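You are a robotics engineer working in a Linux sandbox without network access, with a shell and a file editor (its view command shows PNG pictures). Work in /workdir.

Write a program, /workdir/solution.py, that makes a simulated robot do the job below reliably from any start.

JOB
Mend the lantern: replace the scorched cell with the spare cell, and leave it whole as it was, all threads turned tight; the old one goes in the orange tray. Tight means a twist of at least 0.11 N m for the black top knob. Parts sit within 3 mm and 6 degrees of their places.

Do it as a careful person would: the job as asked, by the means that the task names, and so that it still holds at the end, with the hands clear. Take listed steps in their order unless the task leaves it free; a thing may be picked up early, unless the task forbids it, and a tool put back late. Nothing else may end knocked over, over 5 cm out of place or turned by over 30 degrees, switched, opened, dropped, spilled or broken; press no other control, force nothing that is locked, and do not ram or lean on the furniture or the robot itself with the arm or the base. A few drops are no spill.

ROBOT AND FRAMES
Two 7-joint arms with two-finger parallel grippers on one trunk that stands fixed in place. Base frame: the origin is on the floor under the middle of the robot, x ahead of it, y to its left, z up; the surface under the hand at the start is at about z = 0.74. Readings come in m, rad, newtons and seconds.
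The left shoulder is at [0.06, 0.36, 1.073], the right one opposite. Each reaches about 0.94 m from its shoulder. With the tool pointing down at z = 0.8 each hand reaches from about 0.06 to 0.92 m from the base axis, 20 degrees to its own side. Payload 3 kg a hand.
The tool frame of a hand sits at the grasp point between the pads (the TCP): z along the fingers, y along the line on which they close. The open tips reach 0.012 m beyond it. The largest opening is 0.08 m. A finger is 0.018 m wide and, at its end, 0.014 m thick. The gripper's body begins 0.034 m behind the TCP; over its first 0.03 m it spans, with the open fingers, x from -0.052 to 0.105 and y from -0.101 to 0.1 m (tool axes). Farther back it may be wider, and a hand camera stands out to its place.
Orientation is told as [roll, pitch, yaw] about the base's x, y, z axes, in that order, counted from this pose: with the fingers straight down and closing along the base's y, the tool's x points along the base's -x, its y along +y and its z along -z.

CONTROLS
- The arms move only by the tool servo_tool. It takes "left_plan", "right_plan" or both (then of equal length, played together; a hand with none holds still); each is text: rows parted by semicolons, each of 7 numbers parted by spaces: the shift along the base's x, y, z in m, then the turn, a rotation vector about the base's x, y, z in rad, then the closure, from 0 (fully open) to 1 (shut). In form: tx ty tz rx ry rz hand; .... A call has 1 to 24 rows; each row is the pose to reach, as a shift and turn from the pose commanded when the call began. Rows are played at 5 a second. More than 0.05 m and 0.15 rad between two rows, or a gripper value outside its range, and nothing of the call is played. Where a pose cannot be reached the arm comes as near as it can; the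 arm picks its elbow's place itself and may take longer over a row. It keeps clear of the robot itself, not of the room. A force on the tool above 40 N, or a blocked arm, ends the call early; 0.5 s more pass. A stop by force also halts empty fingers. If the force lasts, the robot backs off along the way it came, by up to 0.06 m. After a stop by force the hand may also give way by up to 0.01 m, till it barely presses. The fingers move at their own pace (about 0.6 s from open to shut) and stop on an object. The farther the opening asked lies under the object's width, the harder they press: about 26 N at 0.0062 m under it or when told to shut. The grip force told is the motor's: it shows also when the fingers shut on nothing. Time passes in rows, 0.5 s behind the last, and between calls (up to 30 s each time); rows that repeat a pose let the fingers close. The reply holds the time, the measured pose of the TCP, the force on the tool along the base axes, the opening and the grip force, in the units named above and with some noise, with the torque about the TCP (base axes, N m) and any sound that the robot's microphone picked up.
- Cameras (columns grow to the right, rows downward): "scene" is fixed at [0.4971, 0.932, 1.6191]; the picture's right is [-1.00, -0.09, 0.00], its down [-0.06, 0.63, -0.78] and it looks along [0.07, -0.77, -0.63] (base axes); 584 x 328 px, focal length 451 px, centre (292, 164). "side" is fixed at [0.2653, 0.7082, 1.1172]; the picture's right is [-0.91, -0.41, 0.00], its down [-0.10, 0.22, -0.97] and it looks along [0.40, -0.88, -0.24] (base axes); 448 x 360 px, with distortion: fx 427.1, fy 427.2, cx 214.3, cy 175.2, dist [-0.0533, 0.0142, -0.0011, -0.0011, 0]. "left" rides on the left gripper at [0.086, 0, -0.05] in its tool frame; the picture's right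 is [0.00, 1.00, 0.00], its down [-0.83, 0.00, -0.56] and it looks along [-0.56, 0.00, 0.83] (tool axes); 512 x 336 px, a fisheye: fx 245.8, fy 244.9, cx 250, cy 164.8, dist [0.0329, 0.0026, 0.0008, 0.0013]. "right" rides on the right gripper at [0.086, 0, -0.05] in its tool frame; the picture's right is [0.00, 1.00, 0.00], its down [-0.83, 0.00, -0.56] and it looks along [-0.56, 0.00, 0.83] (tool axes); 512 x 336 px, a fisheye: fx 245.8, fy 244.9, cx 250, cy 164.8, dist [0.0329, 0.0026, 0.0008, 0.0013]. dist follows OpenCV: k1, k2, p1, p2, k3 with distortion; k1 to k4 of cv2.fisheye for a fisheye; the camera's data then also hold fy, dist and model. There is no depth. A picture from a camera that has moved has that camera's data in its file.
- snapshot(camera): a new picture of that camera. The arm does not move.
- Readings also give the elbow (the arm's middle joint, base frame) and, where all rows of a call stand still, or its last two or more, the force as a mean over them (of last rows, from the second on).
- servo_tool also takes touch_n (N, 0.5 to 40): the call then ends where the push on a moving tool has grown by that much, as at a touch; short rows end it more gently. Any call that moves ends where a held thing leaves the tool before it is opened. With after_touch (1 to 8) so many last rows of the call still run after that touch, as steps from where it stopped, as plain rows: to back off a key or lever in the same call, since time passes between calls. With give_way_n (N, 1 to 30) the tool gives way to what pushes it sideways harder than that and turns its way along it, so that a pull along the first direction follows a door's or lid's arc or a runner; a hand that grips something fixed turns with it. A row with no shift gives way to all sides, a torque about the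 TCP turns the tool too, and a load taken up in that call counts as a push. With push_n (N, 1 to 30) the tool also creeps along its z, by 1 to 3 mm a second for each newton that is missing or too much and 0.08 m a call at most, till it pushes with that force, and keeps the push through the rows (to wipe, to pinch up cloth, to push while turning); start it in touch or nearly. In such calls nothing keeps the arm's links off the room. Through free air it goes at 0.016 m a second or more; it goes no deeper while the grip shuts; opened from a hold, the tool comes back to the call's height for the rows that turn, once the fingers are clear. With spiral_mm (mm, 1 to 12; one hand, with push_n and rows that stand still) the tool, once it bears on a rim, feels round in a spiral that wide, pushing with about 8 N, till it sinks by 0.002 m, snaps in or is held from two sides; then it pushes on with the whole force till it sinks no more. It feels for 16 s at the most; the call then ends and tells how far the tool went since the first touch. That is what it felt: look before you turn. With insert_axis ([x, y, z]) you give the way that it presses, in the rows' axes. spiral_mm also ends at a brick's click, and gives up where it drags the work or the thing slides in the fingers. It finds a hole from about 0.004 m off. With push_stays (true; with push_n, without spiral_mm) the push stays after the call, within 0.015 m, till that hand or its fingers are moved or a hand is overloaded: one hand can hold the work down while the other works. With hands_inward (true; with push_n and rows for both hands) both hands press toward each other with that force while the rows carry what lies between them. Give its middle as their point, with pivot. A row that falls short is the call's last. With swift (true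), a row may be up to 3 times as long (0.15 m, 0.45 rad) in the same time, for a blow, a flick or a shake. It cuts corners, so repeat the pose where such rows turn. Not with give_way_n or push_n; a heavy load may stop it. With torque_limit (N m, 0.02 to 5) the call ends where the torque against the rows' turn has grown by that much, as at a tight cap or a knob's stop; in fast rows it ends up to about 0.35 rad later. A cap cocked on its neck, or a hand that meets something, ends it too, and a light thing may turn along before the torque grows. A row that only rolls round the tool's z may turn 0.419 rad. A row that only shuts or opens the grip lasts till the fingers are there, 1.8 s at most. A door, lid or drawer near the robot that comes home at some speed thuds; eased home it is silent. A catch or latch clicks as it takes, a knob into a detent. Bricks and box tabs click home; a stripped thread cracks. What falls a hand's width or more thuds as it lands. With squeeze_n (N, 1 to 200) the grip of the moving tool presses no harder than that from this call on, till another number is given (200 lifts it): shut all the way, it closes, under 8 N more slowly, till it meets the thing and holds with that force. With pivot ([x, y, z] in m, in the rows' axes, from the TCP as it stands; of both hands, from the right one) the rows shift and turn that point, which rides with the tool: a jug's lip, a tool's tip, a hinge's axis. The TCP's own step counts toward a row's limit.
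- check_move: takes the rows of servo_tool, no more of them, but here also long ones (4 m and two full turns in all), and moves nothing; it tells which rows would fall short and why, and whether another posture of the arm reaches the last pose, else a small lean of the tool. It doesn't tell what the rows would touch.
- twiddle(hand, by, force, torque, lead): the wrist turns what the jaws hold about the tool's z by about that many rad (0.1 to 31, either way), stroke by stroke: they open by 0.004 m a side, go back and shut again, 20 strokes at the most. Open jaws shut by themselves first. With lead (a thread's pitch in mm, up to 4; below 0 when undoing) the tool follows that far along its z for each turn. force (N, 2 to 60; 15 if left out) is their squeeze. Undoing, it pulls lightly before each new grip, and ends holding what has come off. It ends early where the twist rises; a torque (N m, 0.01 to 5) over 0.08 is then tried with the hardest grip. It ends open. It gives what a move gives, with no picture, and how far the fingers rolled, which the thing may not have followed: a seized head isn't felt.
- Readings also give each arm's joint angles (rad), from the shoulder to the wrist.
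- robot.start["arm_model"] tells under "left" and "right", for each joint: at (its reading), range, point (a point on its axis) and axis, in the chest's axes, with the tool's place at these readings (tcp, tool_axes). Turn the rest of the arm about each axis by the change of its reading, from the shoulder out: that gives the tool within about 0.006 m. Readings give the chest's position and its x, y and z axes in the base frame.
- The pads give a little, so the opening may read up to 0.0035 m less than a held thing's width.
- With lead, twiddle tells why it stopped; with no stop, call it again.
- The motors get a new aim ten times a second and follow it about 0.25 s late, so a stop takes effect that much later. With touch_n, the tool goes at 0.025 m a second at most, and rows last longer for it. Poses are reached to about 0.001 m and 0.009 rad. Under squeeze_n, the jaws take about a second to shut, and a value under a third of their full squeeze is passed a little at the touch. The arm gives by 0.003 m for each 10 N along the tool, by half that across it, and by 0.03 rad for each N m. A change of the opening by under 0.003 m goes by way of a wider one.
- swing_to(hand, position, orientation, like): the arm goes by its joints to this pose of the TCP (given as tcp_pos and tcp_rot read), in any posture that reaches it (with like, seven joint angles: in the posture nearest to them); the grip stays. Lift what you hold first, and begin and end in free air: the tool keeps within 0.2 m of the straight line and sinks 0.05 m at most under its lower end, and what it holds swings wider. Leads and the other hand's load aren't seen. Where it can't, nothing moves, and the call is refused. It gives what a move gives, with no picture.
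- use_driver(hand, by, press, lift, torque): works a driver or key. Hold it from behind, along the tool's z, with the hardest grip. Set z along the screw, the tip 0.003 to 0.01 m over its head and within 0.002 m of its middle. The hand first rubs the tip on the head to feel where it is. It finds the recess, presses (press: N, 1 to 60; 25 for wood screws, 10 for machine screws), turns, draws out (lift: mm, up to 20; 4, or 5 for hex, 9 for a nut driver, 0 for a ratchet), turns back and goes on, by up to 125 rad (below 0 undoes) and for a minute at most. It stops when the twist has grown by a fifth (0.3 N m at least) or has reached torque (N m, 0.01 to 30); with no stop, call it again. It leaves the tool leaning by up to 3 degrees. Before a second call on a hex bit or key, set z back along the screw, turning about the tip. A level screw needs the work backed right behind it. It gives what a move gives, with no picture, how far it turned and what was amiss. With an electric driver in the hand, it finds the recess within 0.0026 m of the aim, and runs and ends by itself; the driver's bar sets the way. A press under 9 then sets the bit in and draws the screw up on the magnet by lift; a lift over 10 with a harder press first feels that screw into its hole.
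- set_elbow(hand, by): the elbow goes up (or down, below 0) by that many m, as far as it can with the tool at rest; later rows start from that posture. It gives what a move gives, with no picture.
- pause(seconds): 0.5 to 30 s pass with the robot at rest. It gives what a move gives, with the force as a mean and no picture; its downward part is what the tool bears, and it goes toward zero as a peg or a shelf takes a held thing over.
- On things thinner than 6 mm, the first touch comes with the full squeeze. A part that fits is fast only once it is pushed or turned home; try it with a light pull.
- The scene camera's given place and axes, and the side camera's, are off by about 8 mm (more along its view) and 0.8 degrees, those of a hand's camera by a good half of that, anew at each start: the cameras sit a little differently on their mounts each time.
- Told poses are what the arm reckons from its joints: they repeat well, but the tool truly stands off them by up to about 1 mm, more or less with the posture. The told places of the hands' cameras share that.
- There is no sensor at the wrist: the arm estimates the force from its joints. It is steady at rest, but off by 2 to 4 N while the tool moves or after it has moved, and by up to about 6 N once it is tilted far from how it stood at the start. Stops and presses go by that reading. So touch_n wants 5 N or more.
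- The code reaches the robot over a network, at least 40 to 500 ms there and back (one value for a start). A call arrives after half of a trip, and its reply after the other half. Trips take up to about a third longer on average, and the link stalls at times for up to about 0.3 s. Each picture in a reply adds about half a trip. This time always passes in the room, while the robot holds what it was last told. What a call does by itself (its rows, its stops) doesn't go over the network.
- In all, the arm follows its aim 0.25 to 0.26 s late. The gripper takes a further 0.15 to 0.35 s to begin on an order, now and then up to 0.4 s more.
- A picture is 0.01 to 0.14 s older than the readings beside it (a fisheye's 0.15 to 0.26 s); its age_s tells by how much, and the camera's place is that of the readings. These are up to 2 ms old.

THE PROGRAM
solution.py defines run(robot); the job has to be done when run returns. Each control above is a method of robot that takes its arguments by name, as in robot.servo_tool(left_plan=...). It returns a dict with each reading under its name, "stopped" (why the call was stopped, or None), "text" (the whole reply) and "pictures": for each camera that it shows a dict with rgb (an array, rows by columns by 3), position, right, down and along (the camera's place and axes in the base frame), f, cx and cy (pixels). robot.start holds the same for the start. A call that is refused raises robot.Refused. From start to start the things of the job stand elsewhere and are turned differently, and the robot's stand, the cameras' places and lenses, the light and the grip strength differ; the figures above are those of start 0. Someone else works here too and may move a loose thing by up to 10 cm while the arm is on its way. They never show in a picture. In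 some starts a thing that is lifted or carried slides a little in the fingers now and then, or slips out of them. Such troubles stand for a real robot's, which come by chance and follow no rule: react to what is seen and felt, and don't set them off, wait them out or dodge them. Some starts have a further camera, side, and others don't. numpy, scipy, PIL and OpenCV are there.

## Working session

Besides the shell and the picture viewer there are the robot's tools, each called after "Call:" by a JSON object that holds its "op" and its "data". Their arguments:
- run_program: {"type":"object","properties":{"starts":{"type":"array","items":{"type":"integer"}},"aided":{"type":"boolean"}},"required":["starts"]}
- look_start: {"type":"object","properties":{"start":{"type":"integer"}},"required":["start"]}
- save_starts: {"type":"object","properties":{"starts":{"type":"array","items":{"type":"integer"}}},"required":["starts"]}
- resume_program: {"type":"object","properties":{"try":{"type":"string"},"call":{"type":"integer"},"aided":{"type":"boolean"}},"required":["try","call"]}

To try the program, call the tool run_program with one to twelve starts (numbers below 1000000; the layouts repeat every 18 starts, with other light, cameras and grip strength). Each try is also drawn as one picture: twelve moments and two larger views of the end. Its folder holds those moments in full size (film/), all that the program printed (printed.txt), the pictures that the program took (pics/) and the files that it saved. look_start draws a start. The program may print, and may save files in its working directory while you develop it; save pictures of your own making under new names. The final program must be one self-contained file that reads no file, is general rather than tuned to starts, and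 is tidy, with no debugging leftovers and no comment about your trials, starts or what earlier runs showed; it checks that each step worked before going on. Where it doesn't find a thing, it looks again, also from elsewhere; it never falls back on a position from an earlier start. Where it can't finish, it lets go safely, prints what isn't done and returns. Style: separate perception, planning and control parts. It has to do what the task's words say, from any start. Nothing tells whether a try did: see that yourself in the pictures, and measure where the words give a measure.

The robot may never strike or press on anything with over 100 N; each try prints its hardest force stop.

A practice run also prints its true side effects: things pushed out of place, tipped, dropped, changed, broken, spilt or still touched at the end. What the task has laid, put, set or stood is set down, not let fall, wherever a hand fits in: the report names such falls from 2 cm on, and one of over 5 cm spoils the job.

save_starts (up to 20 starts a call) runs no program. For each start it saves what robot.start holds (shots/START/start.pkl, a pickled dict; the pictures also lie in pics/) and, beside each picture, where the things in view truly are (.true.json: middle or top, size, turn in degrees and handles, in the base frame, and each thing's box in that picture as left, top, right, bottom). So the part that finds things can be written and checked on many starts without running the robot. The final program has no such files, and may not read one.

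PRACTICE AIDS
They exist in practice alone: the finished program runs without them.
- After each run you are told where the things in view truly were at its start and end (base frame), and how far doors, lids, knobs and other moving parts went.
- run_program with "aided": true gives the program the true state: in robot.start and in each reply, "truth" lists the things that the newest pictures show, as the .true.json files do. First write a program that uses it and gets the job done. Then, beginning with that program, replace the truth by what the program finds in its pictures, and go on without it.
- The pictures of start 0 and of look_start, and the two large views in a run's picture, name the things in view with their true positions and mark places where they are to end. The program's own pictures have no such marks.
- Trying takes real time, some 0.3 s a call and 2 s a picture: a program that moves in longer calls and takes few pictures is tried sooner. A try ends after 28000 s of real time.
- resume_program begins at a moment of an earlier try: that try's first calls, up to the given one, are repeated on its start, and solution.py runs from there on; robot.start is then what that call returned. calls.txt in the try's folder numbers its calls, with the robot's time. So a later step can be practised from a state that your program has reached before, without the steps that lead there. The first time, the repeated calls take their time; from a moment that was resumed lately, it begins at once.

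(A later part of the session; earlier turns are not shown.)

```bash
cd /workdir; grep -v "look p" runs/018_start15/log.txt | cut -c1-200 | head -230
```

```text
t0 c0 survey
t10 c7  calibrate
t40 c28 survey -> None mount[ 1.2 -0.7 -6.   1.8  1.4 -7.7] spare[0.1 -0.5 0.5] tray[1. -1.] foot[0.7 0.1] y-55/-86 cpu5.5
t40 c28 take_off knob
t40 c28  pick knob
t45 c30   approach [21: S(0.6205 -0.2578 0.8790 y10 l0)] 0.9050 -> S(0.6205 -0.2578 0.8790 y10 l0) S(0.6203 -0.2574 0.9164 y11 l-0) cpu0.0
t45 c31   check knob -> True spare[0.2 0.4 0.5] tray[4. -0.] foot[0.4 0. ] y-55/-86 cpu0.5
t49 c33   lower 0.9292 -> False S(0.6199 -0.2582 0.9155 y11 l-0) cpu0.0
t49 c34   check knob -> True spare[0.2 0.6 0.5] tray[5. 0.] foot[0.5 0.2] y-57/-86 cpu0.5
t57 c39   lower 0.8792 -> False S(0.6205 -0.2584 0.8793 y10 l-0) cpu0.0
t61 c43   unscrew
t61 c44    watch_lantern -> 1.0002 undone-1.00 Tz-0.09 F[-0.1, 2.2, 0.9] spare[0.2 0.6 0.5] tray[5. 0.] foot[0.7 -0.1] y0/-86 cpu0.3
t63 c46    watch_lantern -> 0.0035 undone-1.00 Tz0.12 F[-1.2, 0.8, -0.7] spare[0.2 0.6 0.5] tray[5. 0.] foot[0.9 -0.5] y0/-86 cpu0.3
t68 c51    grip knob -> None w0.0279 cpu0.0
t71 c54    watch_lantern -> -0.0035 undone0.15 Tz0.01 F[-1.0, 1.3, -0.7] spare[0.2 0.6 0.5] tray[5. 0.] foot[0.8 -0. ] y0/-86 cpu0.3
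t73 c56    watch_lantern -> 0.0042 undone0.15 Tz0.28 F[-0.3, -0.3, 0.0] spare[0.2 0.6 0.5] tray[5. 0.] foot[0.6 0.1] y0/-86 cpu0.2
t76 c58    grip knob -> None w0.0276 cpu0.0
t79 c61    watch_lantern -> 0.0030 undone1.29 Tz0.12 F[0.1, 0.6, 0.9] spare[0.2 0.6 0.5] tray[5. 0.] foot[0.5 -0.2] y-0/-85 cpu0.3
t81 c63    watch_lantern -> 0.0037 undone1.29 Tz0.10 F[1.2, 1.3, -0.6] spare[0.2 0.6 0.5] tray[5. 0.] foot[0.4 -0.2] y-0/-85 cpu0.3
t86 c68    grip knob -> None w0.0276 cpu0.0
t89 c71    watch_lantern -> -0.0036 undone2.44 Tz0.12 F[-0.2, 0.7, -1.3] spare[0.2 0.6 0.5] tray[5. 0.] foot[1.1 -0.3] y1/-86 cpu0.3
t92 c73    watch_lantern -> 0.0030 undone2.44 Tz0.20 F[-0.1, 0.3, -0.2] spare[0.2 0.6 0.5] tray[5. 0.] foot[1. -0.5] y1/-86 cpu0.3
t94 c75    grip knob -> None w0.0273 cpu0.0
t98 c78    watch_lantern -> 0.0112 undone6.33 Tz0.13 F[-1.2, -0.2, 0.3] spare[0.2 0.6 0.5] tray[5. 0.] foot[0.6 0.4] y0/-85 cpu0.3
t102 c80    watch_lantern -> 0.0028 undone6.33 Tz-0.11 F[-0.3, 1.6, 0.4] spare[0.2 0.6 0.5] tray[5. 0.] foot[0.7 0.2] y1/-85 cpu0.2
t105 c82    grip knob -> None w0.0279 cpu0.0
t109 c85    watch_lantern -> 0.0042 undone10.22 Tz0.14 F[1.5, -0.1, -0.1] spare[0.2 0.6 0.5] tray[5. 0.] foot[0.1 0.3] y-0/-84 cpu0.3
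t113 c87    watch_lantern -> 0.0032 undone10.22 Tz0.04 F[-1.5, -0.7, 1.0] spare[0.2 0.6 0.5] tray[5. 0.] foot[0.3 0. ] y0/-84 cpu0.3
t118 c92    grip knob -> None w0.0276 cpu0.0
t122 c95    watch_lantern -> -0.0012 undone14.12 Tz0.12 F[0.1, -1.1, 0.6] spare[0.2 0.6 0.5] tray[5. 0.] foot[0.9 0.5] y-0/-84 cpu0.3
t126 c97    watch_lantern -> 0.0033 undone14.12 Tz0.00 F[-1.2, 0.6, -1.2] spare[0.2 0.6 0.5] tray[5. 0.] foot[1.1 0.1] y0/-84 cpu0.3
t131 c102    grip knob -> None w0.0279 cpu0.0
t136 c105    watch_lantern -> 0.0240 undone17.99 Tz-0.05 F[-0.2, 0.6, 1.1] spare[0.2 0.6 0.5] tray[5. 0.] foot[0.5 0.1] y1/-83 cpu0.3
t139 c107    watch_lantern -> 0.0021 undone17.99 Tz-0.09 F[-0.4, 0.5, 1.3] spare[0.2 0.6 0.5] tray[5. 0.] foot[0.8 -0.3] y1/-83 cpu0.3
t142 c109    grip knob -> None w0.0276 cpu0.0
t146 c112    watch_lantern -> 0.0051 undone21.88 Tz0.04 F[-0.2, 0.8, -1.0] spare[0.2 0.6 0.5] tray[5. 0.] foot[1. 0.] y1/-83 cpu0.3
t150 c114    watch_lantern -> -0.0002 undone21.88 Tz-0.02 F[0.1, 1.1, 0.9] spare[0.2 0.6 0.5] tray[5. 0.] foot[0.8 -0.4] y1/-83 cpu0.3
t152 c116    grip knob -> None w0.0276 cpu0.0
t157 c119    watch_lantern -> 0.0110 undone25.77 Tz-0.02 F[0.1, 0.4, 0.4] spare[0.2 0.6 0.5] tray[5. 0.] foot[0.3 0.1] y1/-82 cpu0.3
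t161 c121    watch_lantern -> 0.0030 undone25.77 Tz0.05 F[0.1, 0.8, 0.7] spare[0.2 0.6 0.5] tray[5. 0.] foot[0.3 0.1] y1/-82 cpu0.3
t163 c123    grip knob -> None w0.0279 cpu0.0
t168 c126    watch_lantern -> -0.0026 undone29.67 Tz-0.18 F[-0.4, 1.1, 0.6] spare[0.2 0.6 0.5] tray[5. 0.] foot[0.6 0.1] y1/-82 cpu0.2
t171 c128    watch_lantern -> 0.0034 undone29.67 Tz0.09 F[-0.4, 0.5, -0.2] spare[0.2 0.6 0.5] tray[5. 0.] foot[1. -0.3] y1/-82 cpu0.2
t176 c133    grip knob -> None w0.0273 cpu0.0
t181 c136    watch_lantern -> 0.0301 undone33.54 Tz0.03 F[0.6, 0.2, -0.5] spare[0.2 0.6 0.5] tray[5. 0.] foot[0.5 0.2] y1/-80 cpu0.2
t184 c138    watch_lantern -> 0.0041 undone33.54 Tz0.07 F[0.4, 1.1, -0.9] spare[0.2 0.6 0.5] tray[5. 0.] foot[0.8 0.4] y1/-80 cpu0.3
t190 c143    grip knob -> None w0.0279 cpu0.0
t194 c146    watch_lantern -> -0.0022 undone37.44 Tz-0.02 F[-0.2, 0.0, 1.2] spare[0.2 0.6 0.5] tray[5. 0.] foot[0.8 0.5] y1/-80 cpu0.3
t197 c148    watch_lantern -> 0.0032 undone37.43 Tz-0.11 F[0.2, -0.7, -1.2] spare[0.2 0.6 0.5] tray[5. 0.] foot[1.1 0.5] y1/-80 cpu0.3
t203 c153    grip knob -> None w0.0273 cpu0.0
t207 c156    comes_off -> True  cpu0.3
t210 c159     fit_held True [-0.2 -0.4 -0.8] lean-0.1
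t210 c159   check None -> True knob*[-0.3 -0. -0.4] spare[0.3 0.5 0.5] tray[5. 0.] foot[0.9 0.5] y1/-80 cpu0.3
t210 c159  park knob right
t217 c162   approach [290: S(0.5002 -0.1395 0.7554 y27 l-0)] 0.7800 -> S(0.5002 -0.1395 0.7554 y27 l-0) S(0.5000 -0.1387 0.7957 y26 l-0) cpu0.3
t217 c163     fit_held True [-0.4 -0.   0.2] lean-0.2
t217 c163   check None -> True knob*[0.1 -0.1 -0. ] spare[0.3 0.5 0.5] tray[5. 0.] foot[0.9 0.5] y1/-80 cpu0.1
t223 c165     ! stopped in row 15 (right hand): the force on the tool changed by as mu [] [0.5003, -0.1397, 0.7557] [-0.9, 0.8, 1.6]
t223 c165   lower 0.7476 -> True S(0.5003 -0.1397 0.7557 y26 l-0) cpu0.0
t226 c168   check knob -> True knob[0.1 -0.2 -0.2] spare[0.3 0.5 0.5] tray[5. 0.] foot[0.9 0.5] y1/-80 cpu0.1
t226 c168 take_off hood
t226 c168  pick hood
t229 c170   approach [21: S(0.6264 -0.2571 0.8487 y10 l0)] 0.9050 -> S(0.6264 -0.2571 0.8487 y10 l0) S(0.6261 -0.2574 0.9167 y10 l-0) cpu0.0
t229 c171   check hood -> True knob[0.8 -0.3 -0.1] spare[0.6 0.5 0.5] tray[6. 1.] foot[1. 0.5] y1/-80 cpu0.5
t235 c174   lower 0.8989 -> False S(0.6271 -0.2569 0.8983 y10 l-0) cpu0.0
t235 c175   check hood -> True knob[0.7 -0.7 -0.1] spare[0.3 0.2 0.5] tray[4. -0.] foot[1. 0.2] y1/-80 cpu0.6
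t243 c179   lower 0.8488 -> False S(0.6264 -0.2576 0.8490 y10 l1) cpu0.0
t245 c181   grip hood -> None w0.0515 cpu0.0
t249 c184     fit_held True [ 0.1 -0.  -0.2] lean-0.5
t249 c184   check None -> True knob[0.8 -0.4 -0.1] hood*[0.3 0.3 0. ] spare[0.2 0.4 0.5] tray[4. -0.] foot[0. -0.5] y0/-80 cpu0.3
t249 c184  park hood right
t253 c186   approach [265: S(0.6201 -0.0399 0.8343 y30 l-1)] 0.7800 -> S(0.6201 -0.0399 0.8343 y30 l-1) S(0.6196 -0.0396 0.8744 y30 l-0) cpu0.1
t253 c187     fit_held True [-0.2 -0.4  0.1] lean-0.4
t253 c187   check None -> True knob[0.8 -0.4 -0.1] hood*[0.2 0.2 -0.2] spare[0.2 0.4 0.5] tray[3. -2.] foot[0. -0.5] y0/-80 cpu0.2
t259 c189     ! stopped in row 16 (right hand): the force on the tool changed by as mu [] [0.6199, -0.0393, 0.8344] [0.1, -0.2, 0.4]
t259 c189   lower 0.8265 -> True S(0.6199 -0.0393 0.8344 y30 l-0) cpu0.0
t262 c192   check hood -> True knob[0.8 -0.4 -0.1] hood[0.5 -0.6 -0.5] spare[0.2 0.4 0.5] tray[2. -1.] foot[0. -0.5] y0/-80 cpu0.3
t262 c192 take_off lamp deck
t262 c192  pick lamp deck
t266 c194   approach [21: S(0.6256 -0.2581 0.8431 y10 l0)] 0.9050 -> S(0.6256 -0.2581 0.8431 y10 l0) S(0.6256 -0.2586 0.9165 y10 l0) cpu0.0
t266 c195   check lamp deck -> True knob[0.7 -0.2 -0.1] hood[-0.1 -0.3 -0.2] spare[0.4 0.6 0.5] tray[3. -0.] foot[0.4 0.1] y1/-80 cpu0.4
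t272 c198   lower 0.8931 -> False S(0.6258 -0.2578 0.8930 y10 l-0) cpu0.0
t272 c199   check lamp deck -> True knob[0.9 -0.5 -0.1] hood[0.2 -0.4 -0.1] spare[0.6 0.3 0.5] tray[4. -0.] foot[0.8 -0.3] y1/-80 cpu0.5
t278 c201   lower 0.8431 -> False S(0.6259 -0.2575 0.8438 y10 l-0) cpu0.0
t283 c206   grip lamp deck -> None w0.0214 cpu0.0
t286 c209     fit_held True [ 0.   0.1 -0.1] lean-0.1
t286 c209   check None -> True knob[0.8 -0.4 -0.1] hood[-0. -0.3 -0.2] deck*[0. 0.3 0.1] spare[0.4 0.4 0.5] tray[4. -0.] foot[0.3 -0.3] y0/-80 cpu0.3
t286 c209  park lamp deck right
t291 c211   approach [172: S(0.5006 -0.5004 0.7646 y-18 l-0)] 0.7800 -> S(0.5006 -0.5004 0.7646 y-18 l-0) S(0.5002 -0.5009 0.8053 y-18 l-1) cpu0.1
t291 c212     fit_held True [-0.2  0.4  0.1] lean-0.2
t291 c212   check None -> True knob[0.8 -0.4 -0.1] hood[-0. -0.3 -0.2] deck*[0.9 -0.2 -0.2] spare[0.4 0.4 0.5] tray[4. -0.] foot[0.3 -0.3] y0/-80 cpu0.1
t296 c214     ! stopped in row 15 (right hand): the force on the tool changed by as mu [] [0.5002, -0.5003, 0.765] [-1.7, 0.3, 1.2]
t296 c214   lower 0.7568 -> True S(0.5002 -0.5003 0.7650 y-18 l-0) cpu0.0
t299 c217   check lamp deck -> True knob[0.8 -0.4 -0.1] hood[-0. -0.3 -0.2] deck[0.7 0.1 0.2] spare[0.7 0.9 0.5] tray[4. -0.] foot[0.3 -0.3] y0/-80 cpu0.2
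t299 c217 identify
t303 c220 dispose
t303 c220  pick scorched cell
t306 c222   approach [1: S(0.6071 -0.2612 0.8050 y10 l35)] 0.9050 -> S(0.6071 -0.2612 0.8050 y10 l35) S(0.6072 -0.2611 0.9186 y10 l17) cpu0.0
t306 c223   check scorched cell -> True knob[0.8 -0.4 -0.1] hood[-0.5 -1.1 -0.4] deck[0.7 0.1 0.2] spare[0.1 0.3 0.4] tray[1. -1.] foot[0.2 -0.4] y0/-80 cpu0.5
t315 c226   lower 0.8549 -> False S(0.6064 -0.2613 0.8544 y10 l35) cpu0.0
t315 c227   check scorched cell -> True knob[0.8 -0.4 -0.1] hood[-0.4 -0.3 -0.6] spare[0.5 0.3 0.4] tray[1. -1.] foot[0.1 -0. ] y0/-80 cpu0.5
t323 c232   lower 0.8050 -> False S(0.6066 -0.2615 0.8048 y10 l35) cpu0.0
t328 c237   grip scorched cell -> None w0.0174 cpu0.0
t331 c240     fit_held True [-0.5 -0.  -0. ] lean35.5
t331 c240   check None -> True knob[0. -0.8 -0.2] hood[-0.3 -0.4 -0.5] old*[-0.4 -0.4 -0.6] spare[0.6 -0.  0.3] tray[1. -1.] foot[0.4 -0.3] y1/-80 cpu0.3
t337 c242  approach [23: S(0.8138 -0.2610 0.7798 y-91 l-25)] 0.7800 -> S(0.8138 -0.2610 0.7798 y-91 l-25) S(0.8143 -0.2615 0.8181 y-92 l-25) cpu0.1
t337 c243    fit_held True [ 0.1  0.5 -0.3] lean35.4
t337 c243  check tray -> True knob[0. -0.8 -0.2] hood[-0.3 -0.4 -0.5] old*[0.1 -0.3 0.3] tilt61/61 spare[0.6 -0.  0.3] tray[1. 1.] foot[0.4 -0.3] y1/-80 cpu0.4
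t343 c245    ! stopped in row 15 (right hand): the force on the tool changed by as mu [] [0.8136, -0.26, 0.7791] [2.0, 0.0, 0.7]
t343 c245  lower 0.7722 -> True S(0.8136 -0.2600 0.7791 y-92 l-25) cpu0.0
t346 c248  check scorched cell -> True knob[0. -0.8 -0.2] hood[-0.3 -0.4 -0.5] old[1.7 -1.8 -3.9] tilt90/90 spare[0.6 -0.  0.3] tray[1. 1.] foot[0.5 -0.8] y-1/-80 cpu0.3
t346 c248 put_in spare cell
t346 c248  insert spare cell
t346 c248   pick spare cell
t352 c250    approach [34: S(0.6489 -0.3864 0.7908 y28 l35)] 0.9050 -> S(0.6489 -0.3864 0.7908 y28 l35) S(0.6490 -0.3866 0.9180 y28 l17) cpu0.0
t352 c251    check spare cell -> True knob[0.5 -1.3 -0.1] hood[-0.3 -0.4 -0.5] old[3.4 -1.1 -4.4] tilt90/90 spare[-0.3 0.5 0.4] tray[2. 1.] foot[-0.2 -0.4] y0/-80 cpu0.4
t363 c255    lower 0.8409 -> False S(0.6480 -0.3856 0.8412 y28 l35) cpu0.0
t363 c256    check spare cell -> True knob[0.5 -1.3 -0.1] hood[-0.3 -0.4 -0.5] old[2.9 -1.4 -4.4] tilt90/90 spare[0.3 0.2 0.3] tray[2. 1.] foot[-0.3 -0.7] y0/-80 cpu0.3
t368 c258    lower 0.7908 -> False S(0.6488 -0.3861 0.7909 y28 l35) cpu0.0
t371 c260    grip spare cell -> None w0.0174 cpu0.0
t373 c262      fit_held True [-0.  -0.3 -0.1] lean35.0
t373 c262    check None -> True knob[0.5 -1.3 -0.1] hood[-0.3 -0.4 -0.5] old[3.3 -3.6 -4.2] tilt90/90 spare*[0.7 0. -0.2] tray[2. -1.] foot[-0.2 -0.9] y0/-80 cpu0.3
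t375 c264   approach [1: S(0.5665 -0.2688 0.8409 y10 l35)] 0.7800 -> S(0.5665 -0.2688 0.8409 y10 l35) S(0.5667 -0.2690 0.8409 y10 l17) cpu0.0
t375 c265     fit_held True [-0.4  0.4 -0.1] lean35.0
t375 c265   check lantern -> True knob[0.2 -1.3 -0.1] hood[-0.1 -0.8 -0.4] spare*[0.8 0.5 0.6] tilt18/18 tray[2. -1.] foot[0.5 -0.6] y0/-80 cpu0.3
t378 c266   lower 0.8406 -> False S(0.5669 -0.2692 0.8403 y10 l35) cpu0.0
t378 c267     fit_held True [ 0.3  0.  -0.1] lean34.9
t378 c267   check lantern -> True knob[-0. -1. -0.2] hood[-0.4 -0.6 -0.5] spare*[0.3 0.5 -0.1] tray[2. -1.] foot[0.4 -0.4] y0/-80 cpu0.5
t383 c272     fit_held True [-0.3  0.   0. ] lean34.8
t383 c272   check lantern -> True knob[-0. -1. -0.2] hood[-0.4 -0.2 -0.3] spare*[-0.2 0.1 0.7] tray[2. -1.] foot[0.5 -0.1] y0/-80 cpu0.5
t389 c275     ! stopped in row 14 (right hand): the force on the tool changed by as mu [] [0.607, -0.2612, 0.8051] [-0.2, -0.8, -0.8]
t389 c275   lower 0.7969 -> True S(0.6070 -0.2612 0.8051 y10 l35) cpu0.0
t392 c278  check spare cell -> True knob[-0. -1. -0.2] hood[-0.4 -0.2 -0.5] tray[2. -1.] foot[0.3 -0. ] y1/-80 cpu0.5
t392 c278 put_in lamp deck
t392 c278  insert lamp deck
t392 c278   pick lamp deck
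t396 c280    approach [21: S(0.4997 -0.4999 0.7641 y-18 l0)] 0.9050 -> S(0.4997 -0.4999 0.7641 y-18 l0) S(0.4993 -0.4999 0.9171 y-17 l0) cpu0.0
t396 c281    check lamp deck -> True knob[-0. -1. -0.2] hood[-0.4 -0.2 -0.5] deck[0.4 0.2 0.2] old[3.3 -3.6 -4.2] tilt90/90 tray[2. -1.] foot[0.4 0.5] y0/-80 cpu0.2
t408 c285    lower 0.8141 -> False S(0.5002 -0.4996 0.8140 y-18 l0) cpu0.0
t408 c286    check lamp deck -> True knob[-0. -1. -0.2] hood[-0.4 -0.2 -0.5] deck[0.7 -0.2 0.3] old[3.3 -3.6 -4.2] tilt90/90 tray[2. -1.] foot[0.4 0.5] y0/-80 cpu0.2
t416 c290    lower 0.7642 -> False S(0.5006 -0.4996 0.7642 y-18 l0) cpu0.0
t418 c292    grip lamp deck -> None w0.0214 cpu0.0
t420 c294      fit_held True [-0.3  0.1  0.1] lean-0.5
t420 c294    check None -> True knob[-0. -1. -0.2] hood[-0.4 -0.2 -0.5] deck*[0.5 0. 0.5] old[3.3 -3.6 -4.2] tilt90/90 tray[2. -1.] foot[0.4 0.5] y0/-80 cpu0.1
t424 c296   approach [2: S(0.6256 -0.2573 0.9034 y11 l-0)] 0.7800 -> S(0.6256 -0.2573 0.9034 y11 l-0) S(0.6257 -0.2575 0.9134 y10 l-1) cpu0.0
t424 c297     fit_held True [ 0.  -0.2  0.1] lean-0.5
t424 c297   check lantern -> True knob[0.9 -0.8 -0.1] hood[0.1 -0.9 -0.3] deck*[1. -0.6 0.2] tray[2. -1.] foot[0.4 -0.4] y0/-80 cpu0.4
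t427 c299   lower 0.9033 -> False S(0.6256 -0.2575 0.9041 y11 l-1) cpu0.0
t427 c300     fit_held True [-0.2 -0.2 -0.1] lean-0.5
t427 c300   check lantern -> True knob[0.9 -0.7 -0.1] hood[0.2 -0.6 -0.2] deck*[1.1 0.2 -0. ] tray[2. -1.] foot[0.6 -0.3] y0/-80 cpu0.4
t429 c302     fit_held True [-0.1  0.1 -0. ] lean-0.6
t429 c302   check lantern -> True knob[1. -0.7 -0.1] hood[0.4 -0.6 -0.2] deck*[1.2 -0.1 -0. ] tray[2. -1.] foot[0.8 -0.3] y0/-80 cpu0.4
t436 c304     ! stopped in row 23 (right hand): the force on the tool changed by as mu [] [0.6261, -0.2579, 0.8434] [-0.6, 0.6, -0.6]
t436 c304   lower 0.8352 -> True S(0.6261 -0.2579 0.8434 y11 l-0) cpu0.0
t439 c307  check lamp deck -> True knob[1. -0.5 -0.1] hood[0.3 -0.4 -0.2] old[6.8 -2.3 -4.2] tilt90/90 tray[5. 0.] foot[0.8 -0.3] y0/-80 cpu0.5
t439 c307 put_in hood
t439 c307  insert hood
t439 c307   pick hood
t442 c309    approach [21: S(0.6203 -0.0394 0.8350 y30 l0)] 0.9050 -> S(0.6203 -0.0394 0.8350 y30 l0) S(0.6209 -0.0394 0.9160 y30 l-0) cpu0.0
t442 c310    check hood -> True knob[1. -0.5 -0.1] hood[0.3 -0.6 -0.4] old[5.4 -3.5 -4.4] tilt90/90 tray[4. -1.] foot[0.8 -0.3] y0/-80 cpu0.3
t449 c313    lower 0.8848 -> False S(0.6198 -0.0395 0.8847 y30 l-0) cpu0.0
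t449 c314    check hood -> True knob[1. -0.5 -0.1] hood[0.4 -0.4 -0.4] old[7.1 -4. -4.3] tilt90/90 tray[6. -1.] foot[0.8 -0.3] y0/-80 cpu0.3
t456 c317    lower 0.8348 -> False S(0.6199 -0.0388 0.8345 y30 l-0) cpu0.0
t461 c322    grip hood -> None w0.0515 cpu0.0
t463 c324      fit_held True [-0.1 -0.2 -0. ] lean0.3
t463 c324    check None -> True knob[1. -0.5 -0.1] hood*[0.7 -0.2 -0.3] old[7. -4.2 -4.3] tilt90/90 tray[6. -2.] foot[0.8 -0.3] y0/-80 cpu0.2
t466 c326   approach [2: S(0.6264 -0.2582 0.9738 y9 l0)] 0.7800 -> S(0.6264 -0.2582 0.9738 y9 l0) S(0.6263 -0.2588 0.9834 y9 l0) cpu0.0
t466 c327     fit_held True [ 0.   0.6 -0.3] lean0.3
t466 c327   check lantern -> True knob[1. -0.2 -0.1] hood*[0. -0.1 -0.3] tray[6. -2.] foot[0.2 0.1] y0/-80 cpu0.4
t470 c329   lower 0.9736 -> False S(0.6262 -0.2584 0.9740 y9 l-0) cpu0.0
t470 c330     fit_held True [-0.2 -0.3  0.1] lean0.4
t470 c330   check lantern -> True knob[0.9 -0.4 -0.1] hood*[0.2 -0.4 0.2] tray[6. -2.] foot[0.3 -0.4] y0/-80 cpu0.3
t474 c335     fit_held True [0.2 0.5 0.1] lean0.5
t474 c335   check lantern -> True knob[0.8 -0.1 -0.1] hood*[0.3 0.5 -0.8] tray[6. -2.] foot[0.1 -0.2] y0/-80 cpu0.3
t488 c341     ! stopped in row 22 (right hand): the force on the tool changed by as mu [] [0.6253, -0.258, 0.849] [-0.8, 1.7, -0.4]
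t488 c341   lower 0.8408 -> True S(0.6253 -0.2580 0.8490 y9 l1) cpu0.0
t491 c344  check hood -> True knob[0.6 -0.6 -0.1] old[6.6 -2.5 -4.2] tilt90/90 tray[5. -0.] foot[-0.4 0.1] y-0/-80 cpu0.6
t491 c344 screw_on
t491 c344  insert knob 0.0062
t491 c344   pick knob
t495 c346    approach [21: S(0.5006 -0.1406 0.7555 y26 l0)] 0.9050 -> S(0.5006 -0.1406 0.7555 y26 l0) S(0.5004 -0.1399 0.9154 y26 l0) cpu0.0
t495 c347    check knob -> True knob[0.2 -0.5 -0.1] old[6.6 -2.5 -4.2] tilt90/90 tray[5. -0.] foot[0.2 0. ] y-0/-80 cpu0.3
t508 c351    lower 0.8055 -> False S(0.5007 -0.1407 0.8054 y26 l-0) cpu0.0
t508 c352    check knob -> True knob[0.2 -0.3 -0.2] old[6.6 -2.5 -4.2] tilt90/90 tray[5. -0.] foot[0.2 0. ] y-0/-80 cpu0.2
t514 c355    lower 0.7554 -> False S(0.5006 -0.1401 0.7558 y27 l0) cpu0.0
t517 c357    grip knob -> None w0.0273 cpu0.0
t519 c359      fit_held True [-0.7 -0.2 -0.1] lean-0.1
t519 c359    check None -> True knob*[0.4 -0.3 0.1] old[6.6 -2.5 -4.2] tilt90/90 tray[5. -0.] foot[0.2 0. ] y-0/-80 cpu0.1
t523 c361   approach [1: S(0.6253 -0.2582 0.8937 y84 l-0)] 0.7800 -> S(0.6253 -0.2582 0.8937 y84 l-0) S(0.6261 -0.2587 0.9033 y84 l-0) cpu0.0
t523 c362     fit_held True [ 0.6 -0.1  0.1] lean-0.2
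t523 c362   check lantern -> True knob*[0.5 0.2 -0.2] old[2.2 -0.4 -4.5] tilt90/90 tray[1. 2.] foot[-0.5 -0.1] y2/-80 cpu0.7
t527 c364   lower 0.8942 -> False S(0.6248 -0.2573 0.8936 y84 l-0) cpu0.0
t527 c365     fit_held True [ 0.1 -0.2 -0.1] lean-0.2
t527 c365   check lantern -> True knob*[0.3 -0.5 0.2] old[3.1 -1.8 -4.5] tilt90/90 tray[2. 1.] foot[-0.2 0.2] y1/-80 cpu0.7
t528 c367     fit_held True [-0.   0.3  0.1] lean-0.2
t528 c367   check lantern -> True knob*[-0.1 -0.5 0.1] old[2.5 -1.8 -4.5] tilt90/90 tray[1. 1.] foot[-0.6 0.3] y2/-80 cpu0.7
t533 c370     ! stopped in row 5 (right hand): the force on the tool changed by as muc [] [0.6257, -0.258, 0.8852] [-0.4, 0.2, 1.2]
t533 c370   lower 0.8712 -> True S(0.6257 -0.2580 0.8852 y84 l-0) cpu0.0
t537 c373  watch_lantern -> -0.0953 undone35.74 Tz0.08 F[-0.9, 0.7, -0.9] old[2.5 -1.8 -4.5] tilt90/90 tray[1. 1.] foot[-0.2 0.9] y-1/-83 cpu0.3
t541 c375  watch_lantern -> 0.0013 undone35.74 Tz0.09 F[0.4, 1.4, -0.2] old[2.5 -1.8 -4.5] tilt90/90 tray[1. 1.] foot[-0.5 1.4] y-1/-83 cpu0.3
t546 c380  grip knob -> None w0.0279 cpu0.0
t551 c383  watch_lantern -> -0.0082 undone31.84 Tz0.09 F[0.1, -0.1, 1.3] old[2.5 -1.8 -4.5] tilt90/90 tray[1. 1.] foot[-0.3 0.3] y-0/-84 cpu0.3
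t554 c385  watch_lantern -> -0.0040 undone31.85 Tz0.00 F[0.4, 0.2, 0.6] old[2.5 -1.8 -4.5] tilt90/90 tray[1. 1.] foot[-0.7 0.7] y-1/-84 cpu0.3
t557 c387  grip knob -> None w0.0273 cpu0.0
t561 c390  watch_lantern -> -0.0013 undone27.95 Tz-0.09 F[-1.1, 0.3, -1.0] old[2.5 -1.8 -4.5] tilt90/90 tray[1. 1.] foot[-0.4 0.4] y-1/-84 cpu0.3
t565 c392  watch_lantern -> -0.0033 undone27.95 Tz0.02 F[-0.5, 0.2, -0.8] old[2.5 -1.8 -4.5] tilt90/90 tray[1. 1.] foot[-0.4 0.8] y-1/-84 cpu0.3
t567 c394  grip knob -> None w0.0279 cpu0.0
t572 c397  watch_lantern -> -0.0078 undone24.06 Tz0.12 F[0.5, 0.7, -1.1] old[2.5 -1.8 -4.5] tilt90/90 tray[1. 1.] foot[0.2 0.1] y-0/-85 cpu0.3
t575 c399  watch_lantern -> -0.0039 undone24.06 Tz-0.01 F[0.2, -0.1, -1.1] old[2.5 -1.8 -4.5] tilt90/90 tray[1. 1.] foot[0. 1.] y-0/-85 cpu0.3
t580 c404  grip knob -> None w0.0273 cpu0.0
t585 c407  watch_lantern -> -0.0766 undone20.24 Tz-0.04 F[0.0, -0.5, -0.7] old[2.5 -1.8 -4.5] tilt90/90 tray[1. 1.] foot[0.4 0.4] y0/-90 cpu0.3
t588 c409  watch_lantern -> -0.0043 undone20.24 Tz0.15 F[-0.9, 0.7, -1.0] old[2.5 -1.8 -4.5] tilt90/90 tray[1. 1.] foot[0.1 0.7] y-0/-90 cpu0.3
t594 c414  grip knob -> None w0.0279 cpu0.0
t598 c417  watch_lantern -> -0.0049 undone16.35 Tz-0.08 F[0.6, 1.7, -1.0] old[2.5 -1.8 -4.5] tilt90/90 tray[1. 1.] foot[-0.2 0.5] y-0/-90 cpu0.3
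t602 c419  watch_lantern -> -0.0041 undone16.35 Tz0.08 F[-0.9, 1.1, -1.0] old[2.5 -1.8 -4.5] tilt90/90 tray[1. 1.] foot[-0.2 0.9] y-1/-90 cpu0.3
t606 c423  grip knob -> None w0.0273 cpu0.0
t611 c426  watch_lantern -> -0.0088 undone12.46 Tz0.07 F[-1.3, -0.4, -0.7] old[2.5 -1.8 -4.5] tilt90/90 tray[1. 1.] foot[0.7 0.6] y-0/-91 cpu0.3
t614 c428  watch_lantern -> -0.0023 undone12.46 Tz-0.07 F[-0.6, 1.2, -2.1] old[2.5 -1.8 -4.5] tilt90/90 tray[1. 1.] foot[0.3 1. ] y-0/-91 cpu0.3
t618 c431  grip knob -> None w0.0279 cpu0.0
t622 c434  watch_lantern -> -0.1482 undone8.71 Tz0.07 F[1.6, 1.8, -1.3] old[2.5 -1.8 -4.5] tilt90/90 tray[1. 1.] foot[0.1 0. ] y-1/-99 cpu0.3
t626 c436  watch_lantern -> -0.0010 undone8.71 Tz-0.07 F[1.4, -0.2, -1.6] old[2.5 -1.8 -4.5] tilt90/90 tray[1. 1.] foot[-0.2 0.5] y-1/-99 cpu0.3
t628 c438  grip knob -> None w0.0273 cpu0.0
t632 c441  watch_lantern -> -0.0350 undone4.85 Tz0.06 F[1.6, 1.0, -1.3] old[2.5 -1.8 -4.5] tilt90/90 tray[1. 1.] foot[0.5 -0. ] y-1/-101 cpu0.3
t636 c443  watch_lantern -> 0.0003 undone4.85 Tz-0.25 F[0.3, 1.7, 0.2] old[2.5 -1.8 -4.5] tilt90/90 tray[1. 1.] foot[0.1 0.7] y-1/-101 cpu0.3
t641 c448  grip knob -> None w0.0279 cpu0.0
t644 c449  tighten
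t645 c451   watch_lantern -> -0.0695 undone2.37 Tz0.18 F[-0.4, -0.5, -2.1] old[2.5 -1.8 -4.5] tilt90/90 tray[1. 1.] foot[0.4 0.7] y0/-106 cpu0.3
t647 c453   watch_lantern -> -0.0017 undone2.37 Tz-0.06 F[0.0, 0.7, 1.9] tray[1. 1.] foot[0.5 0.2] y0/-106 cpu0.3
t652 c458   grip knob -> None w0.0279 cpu0.0
t654 c461   watch_lantern -> -0.0040 undone2.23 Tz-0.03 F[-0.3, -3.6, 5.6] tray[1. 1.] foot[0.2 0.6] y-0/-106 cpu0.3
```

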